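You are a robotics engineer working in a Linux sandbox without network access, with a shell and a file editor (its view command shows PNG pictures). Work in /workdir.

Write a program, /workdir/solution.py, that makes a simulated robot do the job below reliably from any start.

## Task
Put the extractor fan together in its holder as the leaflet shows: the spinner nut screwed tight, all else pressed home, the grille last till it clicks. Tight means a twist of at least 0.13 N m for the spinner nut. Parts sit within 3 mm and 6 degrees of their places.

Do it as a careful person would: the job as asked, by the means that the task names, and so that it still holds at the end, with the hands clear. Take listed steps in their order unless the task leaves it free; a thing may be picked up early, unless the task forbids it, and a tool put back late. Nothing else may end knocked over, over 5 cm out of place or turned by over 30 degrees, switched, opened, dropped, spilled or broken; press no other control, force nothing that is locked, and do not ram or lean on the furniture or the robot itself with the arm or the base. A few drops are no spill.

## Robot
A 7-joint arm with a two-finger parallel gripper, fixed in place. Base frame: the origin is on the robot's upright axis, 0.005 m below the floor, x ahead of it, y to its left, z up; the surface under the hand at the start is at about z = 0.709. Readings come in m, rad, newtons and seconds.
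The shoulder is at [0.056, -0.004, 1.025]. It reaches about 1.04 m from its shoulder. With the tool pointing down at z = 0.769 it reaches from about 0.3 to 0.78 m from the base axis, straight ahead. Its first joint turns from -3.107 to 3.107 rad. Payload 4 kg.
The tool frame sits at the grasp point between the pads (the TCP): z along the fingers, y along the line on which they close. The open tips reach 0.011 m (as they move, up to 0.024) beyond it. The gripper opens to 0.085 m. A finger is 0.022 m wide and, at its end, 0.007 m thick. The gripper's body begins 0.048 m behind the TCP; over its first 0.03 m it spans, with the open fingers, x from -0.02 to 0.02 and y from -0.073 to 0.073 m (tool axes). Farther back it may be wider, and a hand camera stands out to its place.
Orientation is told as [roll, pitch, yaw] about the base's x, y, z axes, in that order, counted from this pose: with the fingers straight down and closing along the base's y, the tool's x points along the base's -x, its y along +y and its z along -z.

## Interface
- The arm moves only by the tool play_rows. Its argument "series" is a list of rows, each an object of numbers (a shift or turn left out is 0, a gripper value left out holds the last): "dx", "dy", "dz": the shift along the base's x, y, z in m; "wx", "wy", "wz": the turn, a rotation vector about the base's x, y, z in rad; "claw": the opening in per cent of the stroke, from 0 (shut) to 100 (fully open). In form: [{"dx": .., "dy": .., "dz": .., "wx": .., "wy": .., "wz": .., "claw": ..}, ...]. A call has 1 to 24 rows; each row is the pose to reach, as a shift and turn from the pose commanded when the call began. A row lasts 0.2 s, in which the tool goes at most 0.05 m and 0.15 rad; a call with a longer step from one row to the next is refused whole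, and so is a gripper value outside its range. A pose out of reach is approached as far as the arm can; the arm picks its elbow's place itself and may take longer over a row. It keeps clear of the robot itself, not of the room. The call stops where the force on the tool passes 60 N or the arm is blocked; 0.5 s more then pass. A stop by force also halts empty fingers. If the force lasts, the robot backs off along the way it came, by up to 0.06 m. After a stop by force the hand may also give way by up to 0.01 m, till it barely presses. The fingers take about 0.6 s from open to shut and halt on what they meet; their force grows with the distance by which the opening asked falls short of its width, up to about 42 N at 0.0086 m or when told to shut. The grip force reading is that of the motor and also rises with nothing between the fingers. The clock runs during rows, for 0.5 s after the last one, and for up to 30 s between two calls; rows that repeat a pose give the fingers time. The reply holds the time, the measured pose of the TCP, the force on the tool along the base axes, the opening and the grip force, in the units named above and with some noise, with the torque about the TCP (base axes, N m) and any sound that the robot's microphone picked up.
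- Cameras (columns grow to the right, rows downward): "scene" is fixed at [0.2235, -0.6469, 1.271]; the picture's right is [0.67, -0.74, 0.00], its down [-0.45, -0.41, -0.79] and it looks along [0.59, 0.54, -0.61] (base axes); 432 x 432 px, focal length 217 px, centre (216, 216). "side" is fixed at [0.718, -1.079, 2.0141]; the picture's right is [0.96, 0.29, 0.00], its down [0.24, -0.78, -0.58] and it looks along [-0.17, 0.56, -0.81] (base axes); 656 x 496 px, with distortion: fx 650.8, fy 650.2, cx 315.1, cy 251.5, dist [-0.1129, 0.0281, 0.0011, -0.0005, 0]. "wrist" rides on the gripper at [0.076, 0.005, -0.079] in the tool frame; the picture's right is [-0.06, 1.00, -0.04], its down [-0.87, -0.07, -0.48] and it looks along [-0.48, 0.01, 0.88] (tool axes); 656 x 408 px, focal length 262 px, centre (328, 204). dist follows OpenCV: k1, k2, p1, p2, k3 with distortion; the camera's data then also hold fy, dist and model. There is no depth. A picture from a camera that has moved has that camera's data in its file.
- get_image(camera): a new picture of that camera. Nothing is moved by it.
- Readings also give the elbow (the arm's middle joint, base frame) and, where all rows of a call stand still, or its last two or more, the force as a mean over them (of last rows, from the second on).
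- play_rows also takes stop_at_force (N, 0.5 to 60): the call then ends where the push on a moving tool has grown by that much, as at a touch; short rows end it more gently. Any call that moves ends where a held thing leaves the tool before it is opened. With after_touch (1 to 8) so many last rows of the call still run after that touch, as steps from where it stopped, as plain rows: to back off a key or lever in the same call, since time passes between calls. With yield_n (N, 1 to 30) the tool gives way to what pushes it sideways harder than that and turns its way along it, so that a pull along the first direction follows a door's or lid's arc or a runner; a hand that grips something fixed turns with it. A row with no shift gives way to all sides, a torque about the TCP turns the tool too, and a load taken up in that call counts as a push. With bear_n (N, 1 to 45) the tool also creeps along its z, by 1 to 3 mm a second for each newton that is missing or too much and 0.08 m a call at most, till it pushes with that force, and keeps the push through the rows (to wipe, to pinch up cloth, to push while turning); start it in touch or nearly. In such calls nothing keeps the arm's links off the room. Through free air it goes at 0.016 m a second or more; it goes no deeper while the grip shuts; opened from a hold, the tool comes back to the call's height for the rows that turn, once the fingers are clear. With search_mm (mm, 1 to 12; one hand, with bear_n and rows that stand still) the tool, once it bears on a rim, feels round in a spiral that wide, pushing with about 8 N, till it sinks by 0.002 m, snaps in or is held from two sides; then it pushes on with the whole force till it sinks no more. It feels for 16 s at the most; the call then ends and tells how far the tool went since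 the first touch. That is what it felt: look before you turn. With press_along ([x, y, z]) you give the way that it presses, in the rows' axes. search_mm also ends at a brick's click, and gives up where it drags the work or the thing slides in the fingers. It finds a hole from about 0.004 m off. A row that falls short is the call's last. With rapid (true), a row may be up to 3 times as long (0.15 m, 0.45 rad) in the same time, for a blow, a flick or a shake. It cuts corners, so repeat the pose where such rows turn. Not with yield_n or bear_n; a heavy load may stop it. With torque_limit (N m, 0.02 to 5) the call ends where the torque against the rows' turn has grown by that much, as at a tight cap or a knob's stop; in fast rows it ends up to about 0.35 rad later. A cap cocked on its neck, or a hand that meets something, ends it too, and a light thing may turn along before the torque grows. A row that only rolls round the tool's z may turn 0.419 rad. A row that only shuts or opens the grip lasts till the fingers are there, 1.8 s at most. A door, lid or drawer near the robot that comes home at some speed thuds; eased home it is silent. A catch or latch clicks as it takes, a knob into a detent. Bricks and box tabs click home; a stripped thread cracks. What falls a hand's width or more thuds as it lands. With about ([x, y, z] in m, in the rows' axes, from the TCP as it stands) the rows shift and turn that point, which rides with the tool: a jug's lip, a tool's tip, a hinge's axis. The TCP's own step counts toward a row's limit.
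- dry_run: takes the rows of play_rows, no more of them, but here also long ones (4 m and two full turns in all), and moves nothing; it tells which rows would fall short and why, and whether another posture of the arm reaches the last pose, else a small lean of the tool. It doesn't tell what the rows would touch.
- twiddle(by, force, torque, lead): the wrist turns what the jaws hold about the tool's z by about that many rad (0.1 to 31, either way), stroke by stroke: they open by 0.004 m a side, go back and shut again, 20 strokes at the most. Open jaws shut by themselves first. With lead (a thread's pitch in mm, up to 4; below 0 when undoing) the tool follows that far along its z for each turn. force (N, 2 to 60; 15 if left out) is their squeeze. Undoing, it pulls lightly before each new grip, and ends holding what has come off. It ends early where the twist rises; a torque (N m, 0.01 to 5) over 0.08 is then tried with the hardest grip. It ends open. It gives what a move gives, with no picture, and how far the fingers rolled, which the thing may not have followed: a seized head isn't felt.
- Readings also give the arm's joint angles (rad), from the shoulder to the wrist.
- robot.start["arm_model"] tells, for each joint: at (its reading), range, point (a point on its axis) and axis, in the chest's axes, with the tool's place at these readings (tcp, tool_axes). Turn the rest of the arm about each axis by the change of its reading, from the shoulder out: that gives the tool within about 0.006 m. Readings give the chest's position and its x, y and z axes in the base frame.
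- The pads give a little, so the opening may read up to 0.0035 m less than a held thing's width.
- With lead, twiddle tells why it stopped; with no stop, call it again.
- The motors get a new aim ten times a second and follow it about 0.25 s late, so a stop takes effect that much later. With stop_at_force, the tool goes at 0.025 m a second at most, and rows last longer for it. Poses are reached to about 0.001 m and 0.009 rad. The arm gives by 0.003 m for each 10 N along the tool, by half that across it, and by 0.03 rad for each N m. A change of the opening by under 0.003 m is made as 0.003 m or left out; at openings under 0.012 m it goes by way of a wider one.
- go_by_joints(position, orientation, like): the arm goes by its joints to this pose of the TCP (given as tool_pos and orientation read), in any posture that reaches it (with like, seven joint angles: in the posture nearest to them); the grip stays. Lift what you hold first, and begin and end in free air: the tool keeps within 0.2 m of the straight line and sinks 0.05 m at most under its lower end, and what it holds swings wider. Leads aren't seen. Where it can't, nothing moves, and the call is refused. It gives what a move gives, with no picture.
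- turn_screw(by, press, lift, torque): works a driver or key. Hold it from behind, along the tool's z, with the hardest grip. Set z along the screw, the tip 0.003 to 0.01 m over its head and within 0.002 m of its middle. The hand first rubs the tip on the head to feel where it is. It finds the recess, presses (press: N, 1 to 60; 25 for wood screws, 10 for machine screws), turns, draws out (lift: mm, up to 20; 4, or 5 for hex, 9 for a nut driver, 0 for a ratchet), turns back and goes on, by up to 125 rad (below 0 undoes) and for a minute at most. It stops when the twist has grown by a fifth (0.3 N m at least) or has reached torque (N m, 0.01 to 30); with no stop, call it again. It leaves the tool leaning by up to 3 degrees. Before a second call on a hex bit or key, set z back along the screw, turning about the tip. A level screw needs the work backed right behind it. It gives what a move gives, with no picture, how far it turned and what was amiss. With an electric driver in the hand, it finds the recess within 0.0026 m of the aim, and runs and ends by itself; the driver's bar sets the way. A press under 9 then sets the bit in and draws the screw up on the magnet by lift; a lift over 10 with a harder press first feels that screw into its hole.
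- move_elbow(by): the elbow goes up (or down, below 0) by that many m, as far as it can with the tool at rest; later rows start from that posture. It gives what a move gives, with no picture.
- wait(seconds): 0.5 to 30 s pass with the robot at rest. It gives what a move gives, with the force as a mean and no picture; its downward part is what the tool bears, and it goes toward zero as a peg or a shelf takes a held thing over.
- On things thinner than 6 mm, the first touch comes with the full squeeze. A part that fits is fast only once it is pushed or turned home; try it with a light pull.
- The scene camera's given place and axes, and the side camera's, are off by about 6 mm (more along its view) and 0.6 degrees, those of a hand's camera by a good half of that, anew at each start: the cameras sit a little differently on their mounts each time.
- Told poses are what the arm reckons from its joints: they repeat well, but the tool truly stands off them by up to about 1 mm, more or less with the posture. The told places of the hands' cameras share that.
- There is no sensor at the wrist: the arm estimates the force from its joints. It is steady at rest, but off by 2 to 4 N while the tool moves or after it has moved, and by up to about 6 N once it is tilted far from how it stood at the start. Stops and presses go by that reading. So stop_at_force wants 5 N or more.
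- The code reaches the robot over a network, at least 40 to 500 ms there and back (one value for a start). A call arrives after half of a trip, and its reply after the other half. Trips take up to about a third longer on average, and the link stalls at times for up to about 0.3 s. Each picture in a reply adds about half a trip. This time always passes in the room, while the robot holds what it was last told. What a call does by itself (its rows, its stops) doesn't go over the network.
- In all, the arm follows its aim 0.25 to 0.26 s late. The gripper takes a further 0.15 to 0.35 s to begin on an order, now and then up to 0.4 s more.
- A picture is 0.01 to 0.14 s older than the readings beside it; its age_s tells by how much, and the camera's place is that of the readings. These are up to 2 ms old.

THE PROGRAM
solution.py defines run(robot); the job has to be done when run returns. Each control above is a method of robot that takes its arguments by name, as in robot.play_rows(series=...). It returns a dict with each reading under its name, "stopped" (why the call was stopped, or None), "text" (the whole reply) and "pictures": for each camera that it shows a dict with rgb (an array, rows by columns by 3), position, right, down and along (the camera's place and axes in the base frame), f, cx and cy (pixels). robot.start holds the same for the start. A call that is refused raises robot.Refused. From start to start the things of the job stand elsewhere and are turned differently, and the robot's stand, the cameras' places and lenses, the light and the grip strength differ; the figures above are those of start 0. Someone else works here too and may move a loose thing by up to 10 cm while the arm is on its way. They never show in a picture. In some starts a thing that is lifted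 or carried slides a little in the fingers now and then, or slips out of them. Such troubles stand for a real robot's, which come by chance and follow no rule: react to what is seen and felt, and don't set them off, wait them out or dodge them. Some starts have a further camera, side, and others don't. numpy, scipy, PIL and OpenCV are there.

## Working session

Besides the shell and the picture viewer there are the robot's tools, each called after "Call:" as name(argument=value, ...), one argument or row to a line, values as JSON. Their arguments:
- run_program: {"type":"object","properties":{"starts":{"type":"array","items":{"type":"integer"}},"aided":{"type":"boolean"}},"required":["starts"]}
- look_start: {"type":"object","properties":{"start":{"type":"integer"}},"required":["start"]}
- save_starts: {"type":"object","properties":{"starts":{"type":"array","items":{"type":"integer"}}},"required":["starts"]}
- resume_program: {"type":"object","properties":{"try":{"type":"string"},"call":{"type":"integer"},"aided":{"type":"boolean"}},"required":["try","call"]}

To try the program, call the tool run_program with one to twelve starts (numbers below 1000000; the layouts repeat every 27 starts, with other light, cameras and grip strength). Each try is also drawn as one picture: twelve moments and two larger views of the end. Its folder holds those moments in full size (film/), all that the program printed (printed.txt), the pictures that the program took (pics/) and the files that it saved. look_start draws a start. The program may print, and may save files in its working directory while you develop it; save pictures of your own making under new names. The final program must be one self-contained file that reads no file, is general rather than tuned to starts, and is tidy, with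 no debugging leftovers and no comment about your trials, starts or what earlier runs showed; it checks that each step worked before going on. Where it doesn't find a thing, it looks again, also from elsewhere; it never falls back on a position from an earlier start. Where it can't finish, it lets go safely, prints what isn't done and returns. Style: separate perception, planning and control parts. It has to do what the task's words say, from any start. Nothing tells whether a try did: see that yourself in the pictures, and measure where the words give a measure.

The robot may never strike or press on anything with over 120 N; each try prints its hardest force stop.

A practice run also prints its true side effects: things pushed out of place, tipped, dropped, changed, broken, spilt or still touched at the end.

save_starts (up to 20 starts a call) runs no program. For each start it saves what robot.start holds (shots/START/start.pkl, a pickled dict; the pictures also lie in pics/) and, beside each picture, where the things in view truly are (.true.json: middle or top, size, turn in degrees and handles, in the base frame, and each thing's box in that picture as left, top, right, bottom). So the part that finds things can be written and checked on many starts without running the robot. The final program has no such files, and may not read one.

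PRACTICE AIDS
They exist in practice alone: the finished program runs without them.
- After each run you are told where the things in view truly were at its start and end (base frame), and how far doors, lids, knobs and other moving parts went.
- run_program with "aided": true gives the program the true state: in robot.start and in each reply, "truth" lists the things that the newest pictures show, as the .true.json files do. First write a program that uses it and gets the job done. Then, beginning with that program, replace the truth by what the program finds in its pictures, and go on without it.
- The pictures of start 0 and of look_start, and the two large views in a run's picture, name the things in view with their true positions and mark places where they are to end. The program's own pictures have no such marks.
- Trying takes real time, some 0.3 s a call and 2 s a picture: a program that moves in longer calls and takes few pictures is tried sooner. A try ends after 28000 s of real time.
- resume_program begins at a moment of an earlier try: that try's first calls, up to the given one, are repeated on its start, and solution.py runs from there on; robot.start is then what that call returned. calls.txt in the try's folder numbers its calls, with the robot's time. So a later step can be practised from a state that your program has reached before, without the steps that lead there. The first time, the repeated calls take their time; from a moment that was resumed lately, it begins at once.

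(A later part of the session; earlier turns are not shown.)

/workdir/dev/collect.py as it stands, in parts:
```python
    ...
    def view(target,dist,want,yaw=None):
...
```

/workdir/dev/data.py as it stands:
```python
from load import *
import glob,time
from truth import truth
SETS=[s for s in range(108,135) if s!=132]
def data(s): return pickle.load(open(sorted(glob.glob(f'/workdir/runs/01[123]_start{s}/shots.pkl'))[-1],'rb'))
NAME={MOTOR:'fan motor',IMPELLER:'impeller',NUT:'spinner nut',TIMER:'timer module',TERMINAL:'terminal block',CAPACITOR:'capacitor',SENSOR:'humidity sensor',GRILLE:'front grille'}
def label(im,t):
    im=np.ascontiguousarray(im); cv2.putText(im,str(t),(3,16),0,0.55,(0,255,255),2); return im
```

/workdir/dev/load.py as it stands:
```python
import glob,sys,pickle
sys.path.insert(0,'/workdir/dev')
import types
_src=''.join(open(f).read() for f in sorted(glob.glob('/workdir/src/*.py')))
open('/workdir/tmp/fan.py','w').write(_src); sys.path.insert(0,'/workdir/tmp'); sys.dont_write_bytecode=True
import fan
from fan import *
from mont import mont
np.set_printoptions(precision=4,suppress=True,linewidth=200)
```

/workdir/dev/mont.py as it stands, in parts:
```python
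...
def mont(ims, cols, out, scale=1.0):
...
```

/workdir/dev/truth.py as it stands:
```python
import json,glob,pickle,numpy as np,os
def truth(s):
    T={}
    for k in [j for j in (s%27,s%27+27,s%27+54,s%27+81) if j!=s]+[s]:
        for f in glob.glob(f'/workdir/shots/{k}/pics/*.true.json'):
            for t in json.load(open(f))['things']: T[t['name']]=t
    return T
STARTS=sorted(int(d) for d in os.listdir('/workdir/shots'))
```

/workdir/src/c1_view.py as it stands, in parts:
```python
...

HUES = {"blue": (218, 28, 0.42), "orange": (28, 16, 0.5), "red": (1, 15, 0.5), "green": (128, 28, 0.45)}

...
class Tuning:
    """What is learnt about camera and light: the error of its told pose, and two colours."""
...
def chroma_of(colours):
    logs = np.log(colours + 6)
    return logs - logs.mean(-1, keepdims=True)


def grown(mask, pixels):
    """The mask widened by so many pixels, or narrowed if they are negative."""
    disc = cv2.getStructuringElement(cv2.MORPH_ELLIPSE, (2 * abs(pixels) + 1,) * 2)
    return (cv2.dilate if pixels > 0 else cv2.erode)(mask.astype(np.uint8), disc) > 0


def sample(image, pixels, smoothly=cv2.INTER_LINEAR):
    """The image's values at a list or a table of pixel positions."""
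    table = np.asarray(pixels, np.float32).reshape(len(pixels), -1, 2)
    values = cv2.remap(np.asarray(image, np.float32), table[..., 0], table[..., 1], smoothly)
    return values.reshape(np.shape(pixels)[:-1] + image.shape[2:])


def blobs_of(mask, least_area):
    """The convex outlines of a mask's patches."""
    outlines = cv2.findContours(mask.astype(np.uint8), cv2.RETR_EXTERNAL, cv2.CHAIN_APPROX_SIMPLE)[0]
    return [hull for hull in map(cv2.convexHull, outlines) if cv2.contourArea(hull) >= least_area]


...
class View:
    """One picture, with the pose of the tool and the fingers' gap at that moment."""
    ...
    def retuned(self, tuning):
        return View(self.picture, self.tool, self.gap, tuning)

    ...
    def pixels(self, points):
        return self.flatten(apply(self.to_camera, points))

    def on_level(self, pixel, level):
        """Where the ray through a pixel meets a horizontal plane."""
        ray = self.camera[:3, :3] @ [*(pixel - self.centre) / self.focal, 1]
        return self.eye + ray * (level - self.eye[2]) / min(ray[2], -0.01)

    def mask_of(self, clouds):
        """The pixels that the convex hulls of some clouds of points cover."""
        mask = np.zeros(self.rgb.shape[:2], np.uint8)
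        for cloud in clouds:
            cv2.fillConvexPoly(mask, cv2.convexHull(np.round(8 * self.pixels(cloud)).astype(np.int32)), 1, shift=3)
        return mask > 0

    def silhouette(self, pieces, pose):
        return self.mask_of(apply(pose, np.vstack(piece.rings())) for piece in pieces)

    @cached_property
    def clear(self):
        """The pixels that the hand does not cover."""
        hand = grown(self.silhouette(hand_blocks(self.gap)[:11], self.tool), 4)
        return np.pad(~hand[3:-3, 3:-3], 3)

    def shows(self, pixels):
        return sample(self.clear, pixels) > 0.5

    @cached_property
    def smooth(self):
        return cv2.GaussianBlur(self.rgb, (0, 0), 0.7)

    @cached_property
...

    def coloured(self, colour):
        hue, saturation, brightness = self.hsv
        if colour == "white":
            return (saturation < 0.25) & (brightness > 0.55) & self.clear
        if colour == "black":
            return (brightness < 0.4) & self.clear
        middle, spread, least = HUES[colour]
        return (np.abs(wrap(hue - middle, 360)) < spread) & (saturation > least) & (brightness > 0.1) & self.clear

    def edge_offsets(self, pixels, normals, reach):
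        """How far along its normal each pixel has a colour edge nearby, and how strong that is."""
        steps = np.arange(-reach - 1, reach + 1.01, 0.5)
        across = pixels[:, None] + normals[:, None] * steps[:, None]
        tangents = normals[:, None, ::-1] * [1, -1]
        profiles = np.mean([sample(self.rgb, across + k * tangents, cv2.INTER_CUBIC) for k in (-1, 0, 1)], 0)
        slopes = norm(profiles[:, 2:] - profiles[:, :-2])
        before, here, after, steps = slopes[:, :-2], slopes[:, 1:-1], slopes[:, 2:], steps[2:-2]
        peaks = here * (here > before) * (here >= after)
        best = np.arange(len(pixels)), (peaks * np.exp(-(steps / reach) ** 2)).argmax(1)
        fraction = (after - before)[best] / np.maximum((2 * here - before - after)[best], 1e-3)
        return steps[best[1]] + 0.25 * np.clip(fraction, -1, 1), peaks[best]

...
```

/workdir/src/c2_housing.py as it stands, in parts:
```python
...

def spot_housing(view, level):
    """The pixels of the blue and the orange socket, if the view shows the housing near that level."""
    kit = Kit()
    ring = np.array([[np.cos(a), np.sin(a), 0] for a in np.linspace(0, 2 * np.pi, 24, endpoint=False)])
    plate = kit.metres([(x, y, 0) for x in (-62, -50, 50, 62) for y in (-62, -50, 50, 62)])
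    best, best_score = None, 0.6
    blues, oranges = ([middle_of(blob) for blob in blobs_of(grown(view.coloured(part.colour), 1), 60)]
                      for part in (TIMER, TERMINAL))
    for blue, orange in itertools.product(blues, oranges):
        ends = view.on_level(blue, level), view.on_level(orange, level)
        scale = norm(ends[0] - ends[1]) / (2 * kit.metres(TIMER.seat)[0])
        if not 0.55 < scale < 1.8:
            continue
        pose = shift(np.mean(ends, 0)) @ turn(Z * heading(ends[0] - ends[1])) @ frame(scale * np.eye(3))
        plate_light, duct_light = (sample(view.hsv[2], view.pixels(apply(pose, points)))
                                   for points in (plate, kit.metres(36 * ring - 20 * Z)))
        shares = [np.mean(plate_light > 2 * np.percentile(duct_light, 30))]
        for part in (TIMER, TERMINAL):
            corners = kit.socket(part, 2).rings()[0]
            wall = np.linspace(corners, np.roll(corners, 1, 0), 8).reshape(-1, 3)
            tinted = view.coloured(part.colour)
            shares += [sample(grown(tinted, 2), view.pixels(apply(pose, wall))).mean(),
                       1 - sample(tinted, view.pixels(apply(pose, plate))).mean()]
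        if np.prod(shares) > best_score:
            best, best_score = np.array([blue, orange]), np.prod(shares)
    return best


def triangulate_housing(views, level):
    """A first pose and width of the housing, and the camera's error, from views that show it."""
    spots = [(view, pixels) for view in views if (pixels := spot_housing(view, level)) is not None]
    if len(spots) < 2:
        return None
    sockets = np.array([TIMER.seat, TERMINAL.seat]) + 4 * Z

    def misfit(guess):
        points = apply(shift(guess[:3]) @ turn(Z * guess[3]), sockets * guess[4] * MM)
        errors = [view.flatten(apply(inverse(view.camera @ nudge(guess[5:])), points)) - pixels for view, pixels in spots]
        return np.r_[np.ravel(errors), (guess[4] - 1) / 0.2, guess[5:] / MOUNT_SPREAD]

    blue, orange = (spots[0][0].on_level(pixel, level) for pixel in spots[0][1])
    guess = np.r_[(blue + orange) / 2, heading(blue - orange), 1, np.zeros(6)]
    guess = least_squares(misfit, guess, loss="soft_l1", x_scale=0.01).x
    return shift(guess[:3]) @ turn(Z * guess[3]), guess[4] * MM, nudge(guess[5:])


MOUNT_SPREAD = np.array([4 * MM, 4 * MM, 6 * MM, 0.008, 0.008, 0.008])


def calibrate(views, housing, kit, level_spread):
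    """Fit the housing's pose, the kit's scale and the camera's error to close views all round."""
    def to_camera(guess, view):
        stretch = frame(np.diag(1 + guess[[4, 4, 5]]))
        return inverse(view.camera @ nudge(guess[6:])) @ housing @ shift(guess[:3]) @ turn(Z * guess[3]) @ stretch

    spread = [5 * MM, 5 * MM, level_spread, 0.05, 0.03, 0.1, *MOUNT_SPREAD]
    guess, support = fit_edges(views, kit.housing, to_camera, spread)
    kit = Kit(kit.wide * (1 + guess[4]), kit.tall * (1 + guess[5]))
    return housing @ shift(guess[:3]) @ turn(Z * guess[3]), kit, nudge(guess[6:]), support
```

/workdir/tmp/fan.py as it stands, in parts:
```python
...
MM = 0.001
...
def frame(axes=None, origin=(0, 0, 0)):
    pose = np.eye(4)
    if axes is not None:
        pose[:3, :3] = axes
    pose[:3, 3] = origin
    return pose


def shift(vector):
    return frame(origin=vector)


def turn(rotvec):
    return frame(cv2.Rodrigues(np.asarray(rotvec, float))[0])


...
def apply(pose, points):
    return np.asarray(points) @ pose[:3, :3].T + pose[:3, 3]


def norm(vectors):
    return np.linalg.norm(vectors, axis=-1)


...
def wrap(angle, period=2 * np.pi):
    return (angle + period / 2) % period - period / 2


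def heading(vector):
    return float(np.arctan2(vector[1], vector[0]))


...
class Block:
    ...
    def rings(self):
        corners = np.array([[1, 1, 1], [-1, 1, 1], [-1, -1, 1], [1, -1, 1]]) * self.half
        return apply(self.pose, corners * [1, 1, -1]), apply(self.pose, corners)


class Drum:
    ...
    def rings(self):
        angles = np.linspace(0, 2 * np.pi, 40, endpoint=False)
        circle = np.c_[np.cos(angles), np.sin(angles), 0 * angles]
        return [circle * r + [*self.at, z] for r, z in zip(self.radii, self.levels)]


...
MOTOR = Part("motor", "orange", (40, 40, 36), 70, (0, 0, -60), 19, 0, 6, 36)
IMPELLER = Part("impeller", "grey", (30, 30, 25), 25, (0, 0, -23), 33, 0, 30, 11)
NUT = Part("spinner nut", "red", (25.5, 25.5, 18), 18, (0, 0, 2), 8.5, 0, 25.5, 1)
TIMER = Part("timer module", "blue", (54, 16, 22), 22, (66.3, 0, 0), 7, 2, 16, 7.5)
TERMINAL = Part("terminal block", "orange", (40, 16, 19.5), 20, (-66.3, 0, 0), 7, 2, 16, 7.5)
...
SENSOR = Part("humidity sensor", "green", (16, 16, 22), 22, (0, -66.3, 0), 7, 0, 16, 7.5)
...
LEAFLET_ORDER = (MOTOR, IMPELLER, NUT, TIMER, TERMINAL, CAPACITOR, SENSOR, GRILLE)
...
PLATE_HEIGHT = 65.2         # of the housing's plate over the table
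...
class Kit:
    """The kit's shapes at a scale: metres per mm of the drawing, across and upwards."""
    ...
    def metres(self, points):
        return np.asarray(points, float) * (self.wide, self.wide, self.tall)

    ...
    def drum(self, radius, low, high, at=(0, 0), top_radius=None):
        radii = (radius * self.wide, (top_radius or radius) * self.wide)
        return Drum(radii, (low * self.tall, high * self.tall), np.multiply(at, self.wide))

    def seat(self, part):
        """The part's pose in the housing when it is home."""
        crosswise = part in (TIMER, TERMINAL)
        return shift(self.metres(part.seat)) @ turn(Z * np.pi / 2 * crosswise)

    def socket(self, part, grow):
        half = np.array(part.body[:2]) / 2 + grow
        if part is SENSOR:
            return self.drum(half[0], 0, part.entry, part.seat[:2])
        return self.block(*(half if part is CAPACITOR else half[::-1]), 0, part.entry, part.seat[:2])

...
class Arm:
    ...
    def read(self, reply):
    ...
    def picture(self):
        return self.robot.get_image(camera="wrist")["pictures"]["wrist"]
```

View /workdir/tmp/a.png

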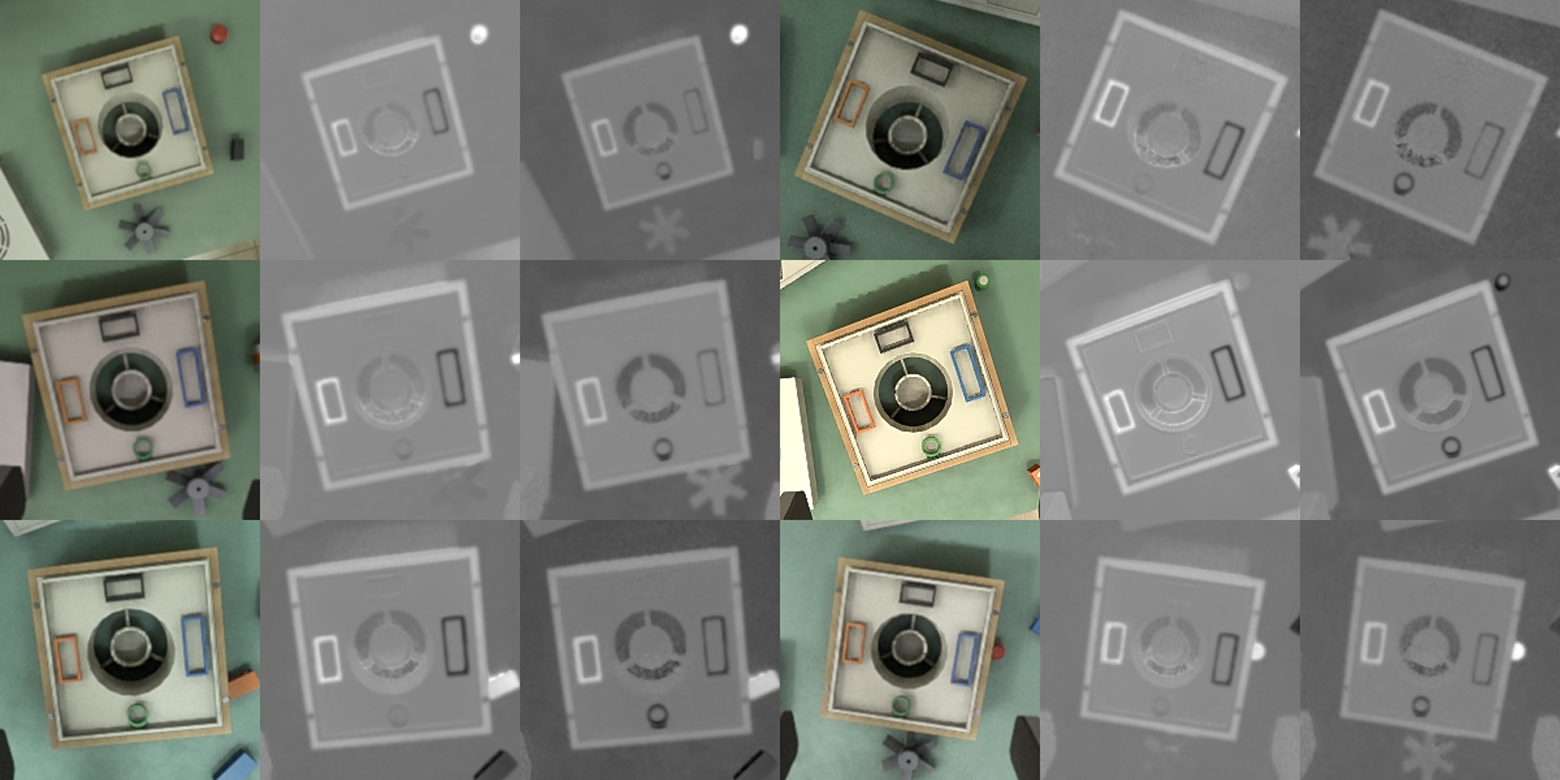

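```bash
cd /workdir && python3 - <<'E'
p='/workdir/src/c2_housing.py'; s=open(p).read()
a=s.index('def spot_housing'); b=s.index('def triangulate_housing')
s=s[:a]+'''MOUNT_SPREAD = np.array([4 * MM, 4 * MM, 6 * MM, 0.008, 0.008, 0.008])


def spot_housing(view, level):
    """The pixels of the blue and the orange socket, if the view shows the housing near that level."""
    kit = Kit()
    warmth = np.uint8(np.clip(128 + 60 * (view.chroma[..., 0] - view.chroma[..., 2]), 0, 255))
    warmer = (np.float32(warmth) - cv2.medianBlur(warmth, 41)) / 60 * view.clear
    plate = kit.metres([(x, y, 0) for x in (-62, -50, 50, 62) for y in (-62, -50, 50, 62)])
    duct = kit.drum(34, -20, 0).rings()[0]
    sockets, walls = [], []
    for part, contrast in ((TIMER, -warmer), (TERMINAL, warmer)):
        blobs = [blob for least in (0.15, 0.3, 0.5) for blob in blobs_of(contrast > least, 50)]
        boxes = [cv2.minAreaRect(np.float32(view.on_level(blob[:, 0], level)[:, :2])) for blob in blobs]
        sockets.append([(np.array([*middle, level]), max(sides) / (part.body[0] + 8) / MM)
                        for middle, sides, _ in boxes if 0.25 < min(sides) / max(sides) < 0.8])
        corners = kit.socket(part, 2).rings()[0]
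        walls.append((np.linspace(corners, np.roll(corners, 1, 0), 8).reshape(-1, 3), grown(contrast > 0.15, 1)))
    best, best_score = None, 0.5
    for (blue, blue_scale), (orange, orange_scale) in itertools.product(*sockets):
        scale = norm(blue - orange) / (2 * TIMER.seat[0] * MM)
        if 0.55 < scale < 1.8 and max(abs(blue_scale / scale - 1), abs(orange_scale / scale - 1)) < 0.2:
            pose = shift((blue + orange) / 2) @ turn(Z * heading(blue - orange)) @ frame(scale * np.eye(3))
            plate_light, duct_light = (view.values(view.hsv[2], apply(pose, points)) for points in (plate, duct))
            score = np.mean(plate_light > 1.7 * np.percentile(duct_light, 30))
            score *= np.prod([view.values(tinted, apply(pose, wall)).mean() for wall, tinted in walls])
            if score > best_score:
                best, best_score = view.pixels([blue, orange]), score
    return best


'''+s[b:].replace('MOUNT_SPREAD = np.array([4 * MM, 4 * MM, 6 * MM, 0.008, 0.008, 0.008])\n\n\n','')
open(p,'w').write(s)
p='/workdir/src/c1_view.py'; s=open(p).read()
a=s.index('    def on_level'); b=s.index('    def mask_of')
s=s[:a]+'''    def values(self, image, points):
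        return sample(image, self.pixels(points))

    def on_level(self, pixels, level):
        """Where the rays through pixels meet a horizontal plane."""
        rays = (pixels - self.centre) / self.focal @ self.camera[:3, :2].T + self.camera[:3, 2]
        return self.eye + rays * (level - self.eye[2]) / np.minimum(rays[..., 2:], -0.01)

'''+s[b:]
s=s.replace('''    @cached_property
    def hsv''','''    @cached_property
    def chroma(self):
        return chroma_of(self.smooth)

    @cached_property
    def hsv''')
open(p,'w').write(s)
E
cd dev && sed -i 's/V\[5:11\]/V[2:3]+V[5:11]/g' t_house.py && python3 t_house.py
```

```text
108 .xxx.xxxxxx init [0.5 0.3 0.1] xy [-0.   0.2] dz -0.1 yaw -0.0 s 0.993 sz 1.012 sup 0.92 [ 0.9  0.2 -1.5] 1.4s
109 .xxxxxxxxxx init [ 0.5 -0.4  2. ] xy [0.  0.5] dz 0.5 yaw -0.8 s 0.999 sz 0.993 sup 0.85 [4.3 3.5 4.3] 1.4s
110 .xxxxxxxxxx init [ 0.6 -0.   1.8] xy [-0.2  0.3] dz -0.1 yaw 0.2 s 1.005 sz 1.009 sup 0.83 [ 2.8 -1.5  0.8] 1.5s
111 xxxx.xxxxxx init [ 0.5 -0.4  0.6] xy [-0.3 -0.1] dz -0.4 yaw 0.3 s 0.998 sz 0.996 sup 0.85 [-3.  -0.   5.1] 1.4s
112 .xxxxxxxxxx init [ 0.6 -0.   1.2] xy [ 0.4 -0.4] dz 0.0 yaw 0.5 s 1.001 sz 1.000 sup 0.76 [-0.5  1.8  3.3] 1.5s
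113 .xxx.xxxxxx init [0.5 0.2 1.7] xy [-0.4 -0.7] dz -0.2 yaw -0.6 s 1.000 sz 0.996 sup 0.82 [0.9 0.9 4.8] 1.5s
114 .xxx.xxxxxx init [0.6 0.  0.8] xy [-0.5 -0.2] dz 0.1 yaw 0.6 s 1.001 sz 1.016 sup 0.89 [-0.  -1.7 -2.1] 1.3s
115 .xxxxxxxxxx init [0.2 0.5 1.1] xy [ 0.4 -0.6] dz -0.1 yaw -0.6 s 0.989 sz 1.009 sup 0.88 [-3.1  1.2  4.1] 1.3s
116 .xxxxxxxxxx init [0.5 0.2 0.3] xy [0.2 0.3] dz -0.5 yaw -0.1 s 0.994 sz 1.005 sup 0.90 [1.4 0.1 2.2] 1.3s
117 .xxx.xxxxxx init [0.5 0.  0.7] xy [0.3 0.1] dz 0.2 yaw -0.6 s 0.999 sz 1.021 sup 0.91 [2.1 1.9 1. ] 1.5s
118 .xxx.xxxxxx init [0.8 0.  0.6] xy [-0.2 -0.9] dz -0.4 yaw 0.8 s 0.996 sz 1.015 sup 0.87 [ 1.5  0.  -1. ] 1.5s
119 .xxxxxxxxxx init [ 0.5 -0.4  0.2] xy [0.1 0.8] dz -0.0 yaw 0.0 s 1.001 sz 1.030 sup 0.91 [-3.1 -0.2  0.5] 1.5s
120 .xxx.xxxxxx init [ 0.5 -0.2  1.6] xy [0.3 0.4] dz 0.2 yaw 0.2 s 0.998 sz 1.026 sup 0.90 [0.8 0.  1.2] 1.5s
121 .xxx.xxxxxx init [ 0.4 -0.4  1. ] xy [ 0.4 -0.8] dz 0.1 yaw 0.4 s 0.988 sz 0.872 sup 0.77 [-2.2 -0.1  1.3] 1.3s
122 .xxx.xxxxxx init [ 0.6 -0.1  0. ] xy [ 0.4 -0.2] dz -0.6 yaw 0.1 s 0.996 sz 0.960 sup 0.78 [ 0.   0.9 -2.3] 1.5s
123 .xxxxxxxxxx init [ 0.5 -0.3  2. ] xy [0.1 0. ] dz -0.0 yaw -0.1 s 0.991 sz 0.996 sup 0.89 [ 1.  -1.5  5.2] 1.4s
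124 .xxxxxxxxxx init [ 0.4 -0.3  1.3] xy [-0.2  0.6] dz 0.4 yaw -0.3 s 1.000 sz 1.013 sup 0.89 [1.5 3.3 3.2] 1.4s
125 .xxxxxxxxxx init [0.5 0.1 0.9] xy [-0.4  0.9] dz -0.2 yaw -0.1 s 1.001 sz 1.006 sup 0.85 [-0.8  1.4 -2.6] 1.3s
126 .xxxxxxxxxx init [0.5 0.1 1.3] xy [-0.4  0.5] dz -0.5 yaw 0.3 s 0.998 sz 1.008 sup 0.83 [0.5 2.2 2.6] 1.4s
127 .xxxxxxxxxx init [0.4 0.3 1.2] xy [ 0.3 -0.3] dz -0.5 yaw -0.2 s 0.990 sz 0.999 sup 0.88 [ 3.5  0.1 -6.4] 1.3s
128 .xxx.xxxxxx init [0.4 0.1 1.7] xy [-0.1  0.4] dz 0.2 yaw -0.2 s 0.993 sz 1.015 sup 0.86 [ 0.7  4.1 -5. ] 1.4s
129 xxxxxxxxxxx init [ 0.3 -0.3  0.6] xy [ 0.1 -0.2] dz -0.4 yaw 0.5 s 0.992 sz 0.993 sup 0.89 [ 4.2 -0.3  1.3] 1.3s
130 .xxx.xxxxxx init [ 0.4 -0.3  1.8] xy [-0.1  0.4] dz -0.3 yaw 0.6 s 1.003 sz 1.004 sup 0.87 [-2.  -1.1 -4. ] 1.5s
131 .xxx.xxxxxx init [ 0.4 -0.4  2.5] xy [-0.3  0.6] dz 0.2 yaw -0.2 s 0.999 sz 1.012 sup 0.82 [2.4 2.4 0.2] 1.4s
133 .xxxxxxxxxx init [ 0.5 -0.2  0.6] xy [ 0.4 -0.5] dz -0.5 yaw -0.3 s 0.994 sz 0.963 sup 0.82 [ 1.8 -0.1  4.2] 1.3s
134 .xxx.xxxxxx init [0.5 0.3 2. ] xy [0.4 0.3] dz -0.5 yaw 0.3 s 0.998 sz 1.011 sup 0.88 [ 1.1 -0.2 -3.5] 1.4s
```

```bash
cd /workdir
cat >> dev/data.py <<'E'
def scene(s):
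    D=data(s); T=truth(s); H,w,t,m=pickle.load(open('/workdir/tmp/house.pkl','rb'))[s]
    zt=T['front grille']['foot_top_z'][0]-.0004; kit=Kit(w,(H[2,3]-zt)/PLATE_HEIGHT)
    V=[View(d['pic'],d['tool'],d['gap'],Tuning(m)) for d in D['shots']]
    tun=learn_colours(V[:11],H,kit); V=[v.retuned(tun) for v in V]
    for v,d in zip(V,D['shots']): v.tag=d['tag']
    return D,T,H,kit,zt,V
E
cat >> src/c2_housing.py <<'E'
def learn_colours(views, housing, kit):
    """The views' tuning, with the white of the housing's plate and the colour of the table round it."""
    plate = [(x, y, 0) for x in (-62, -50, 50, 62) for y in (-62, -50, 50, 62)]
    table = [(x, y, -PLATE_HEIGHT) for x in range(-300, 301, 15) for y in range(-150, 91, 15) if abs(x) > 130]
    colours = []
    for points in (plate, table):
        spots = [view.pixels(apply(housing, kit.metres(points))) for view in views]
        colours.append(np.vstack([sample(view.smooth, pixels)[view.shows(pixels)] for view, pixels in zip(views, spots)]))
    chromas = chroma_of(colours[1])
    alike = max((norm(chromas - chroma) < 0.05 for chroma in chromas[::10]), key=np.sum)
    return Tuning(views[0].tuning.mount, np.median(colours[0], 0), np.median(colours[1][alike], 0))


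E
cd dev && python3 - <<'E'
from data import *
rows={p:[] for p in LEAFLET_ORDER}; rows['table']=[]; rows['wood']=[]
for s in SETS:
    D,T,H,kit,zt,V=scene(s); tun=V[0].tuning
    f=lambda c:(*cv2.cvtColor(np.float32(c/tun.white)[None,None],cv2.COLOR_RGB2HSV)[0,0],norm(chroma_of(c)-chroma_of(tun.table)),c.sum()/tun.table.sum())
    rows['table'].append(f(tun.table)+(norm(chroma_of(tun.white)-chroma_of(tun.table)),))
    rows['wood'].append(f(V[7].values(V[7].smooth,apply(H,kit.metres([(94,0,-4)])))[0]))
    for p in LEAFLET_ORDER:
        t=T[NAME[p]]; c=np.array(t['centre']); c[2]=t['foot_top_z'][1]
        off={IMPELLER:.010,SENSOR:.0066*kit.wide/MM}.get(p,.001)
        if p is MOTOR: continue
        for v in V:
            if v.tag==NAME[p]: rows[p].append(f(np.median(v.values(v.smooth,[c+off*np.array([np.cos(a),np.sin(a),0]) for a in np.arange(8)*.785]),0)))
for k,r in rows.items():
    if r:
        r=np.array(r)
        if k is NUT: r[:,0]=wrap(r[:,0],360)
        print(getattr(k,'name',k)); print(np.round(np.percentile(r,[0,10,50,90,100],axis=0).T,2))
E
```

```text
impeller
[[212.85 214.96 221.22 225.28 227.33]
 [  0.11   0.14   0.16   0.2    0.22]
 [  0.44   0.6    0.68   0.76   0.88]
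 [  0.1    0.1    0.13   0.18   0.2 ]
 [  0.68   0.82   1.06   1.29   1.5 ]]
spinner nut
[[-12.18  -8.34   5.68  10.11  13.05]
 [  0.33   0.55   0.66   0.77   0.82]
 [  0.46   0.71   0.88   1.     1.08]
 [  0.41   0.7    0.92   1.12   1.26]
 [  0.37   0.68   0.88   1.2    1.44]]
timer module
[[211.14 214.35 219.27 222.89 224.57]
 [  0.12   0.46   0.6    0.67   0.7 ]
 [  0.6    0.73   0.93   1.11   1.24]
 [  0.12   0.36   0.53   0.66   0.72]
 [  0.62   0.8    1.1    1.41   1.83]]
terminal block
[[  1.09  20.94  27.73  32.43 279.4 ]
 [  0.03   0.13   0.66   0.8    0.87]
 [  0.42   0.58   0.98   1.12   1.2 ]
 [  0.11   0.23   0.82   1.12   1.43]
 [  0.68   0.81   1.1    1.43   1.56]]
capacitor
[[215.83 221.56 230.36 243.88 289.99]
 [  0.05   0.06   0.1    0.14   0.18]
 [  0.19   0.24   0.31   0.45   0.64]
 [  0.1    0.11   0.14   0.18   0.2 ]
 [  0.31   0.39   0.52   0.73   0.96]]
humidity sensor
[[122.64 129.9  140.13 146.45 156.39]
 [  0.19   0.23   0.32   0.41   0.44]
 [  0.48   0.61   0.71   0.79   0.94]
 [  0.03   0.05   0.14   0.24   0.31]
 [  0.6    0.74   1.03   1.21   1.58]]
grille
[[209.53 222.05 228.47 235.4  244.25]
 [  0.02   0.03   0.05   0.07   0.09]
 [  0.87   0.95   1.07   1.22   1.38]
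 [  0.1    0.11   0.14   0.16   0.18]
 [  1.45   1.56   1.8    2.08   2.5 ]]
table
[[136.32 144.26 160.53 179.78 187.86]
 [  0.15   0.16   0.2    0.22   0.24]
 [  0.51   0.55   0.63   0.74   0.82]
 [  0.     0.     0.     0.     0.  ]
 [  1.     1.     1.     1.     1.  ]
 [  0.11   0.12   0.15   0.17   0.19]]
wood
[[27.53 30.53 35.57 37.81 41.22]
 [ 0.28  0.28  0.34  0.42  0.43]
 [ 0.49  0.6   0.67  0.76  0.82]
 [ 0.29  0.33  0.39  0.47  0.5 ]
 [ 0.56  0.82  1.    1.18  1.28]]
```

```bash
cd /workdir && python3 - <<'E'
p='/workdir/src/c1_view.py'; s=open(p).read()
s=s.replace('''HUES = {"blue": (218, 28, 0.42), "orange": (28, 16, 0.5), "red": (1, 15, 0.5), "green": (128, 28, 0.45)}''','''HUES = {"blue": (221, 22, 0.38), "orange": (28, 17, 0.42), "red": (0, 18, 0.38)}    # middle, spread, least saturation''')
a=s.index('    def coloured'); b=s.index('    def edge_offsets')
s=s[:a]+'''    @cached_property
    def tints(self):
        """For each colour's name, the pixels that have it."""
        hue, saturation, light = self.hsv
        white, table = chroma_of(self.tuning.white), chroma_of(self.tuning.table)
        chroma = cv2.GaussianBlur(self.chroma, (0, 0), 0.8)
        greenness, table_greenness = (chroma - white)[..., 1], (table - white)[1]
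        neutral = (greenness < 0.4 * table_greenness) & (saturation < 0.36)
        cool = (chroma - white) @ (Z - X) > 0.03
        tints = {name: (np.abs(wrap(hue - middle, 360)) < spread) & (saturation > least) & (light > 0.1)
                 for name, (middle, spread, least) in HUES.items()}
        tints.update(metal=~tints["orange"], white=(saturation < 0.14) & (light > 0.7), grey=neutral & cool & (light < 0.9),
                     black=(neutral & (light < 0.5)) | (light < 0.13),
                     green=(greenness > table_greenness + 0.07) & (np.abs(hue - 130) < 35),
                     table=(norm(chroma - table) < 0.11) & ~neutral & (light > 0.15))
        return {name: mask & self.clear for name, mask in tints.items()}

'''+s[b:]
open(p,'w').write(s)
E
cat > dev/t_tint.py <<'E'
from data import *
C=dict(table=(60,90,60),white=(255,255,255),grey=(200,130,200),black=(0,0,0),blue=(255,80,0),orange=(0,150,255),red=(0,0,255),green=(0,255,0))
ims=[]
for a in sys.argv[1:]:
    s,k=map(int,a.split(':')); v=scene(s)[5][k]; I=np.full(v.rgb.shape,140,'u1')
    for n,c in C.items(): I[v.tints[n]]=c
    ims+=[label(v.picture['rgb'][...,::-1],a),I]
mont(ims,4,'../tmp/a.png',.7)
E
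cd dev && python3 t_tint.py 116:2 119:2 121:3 128:2 131:2 108:2 129:2 114:2
```

```text
(no output)
```

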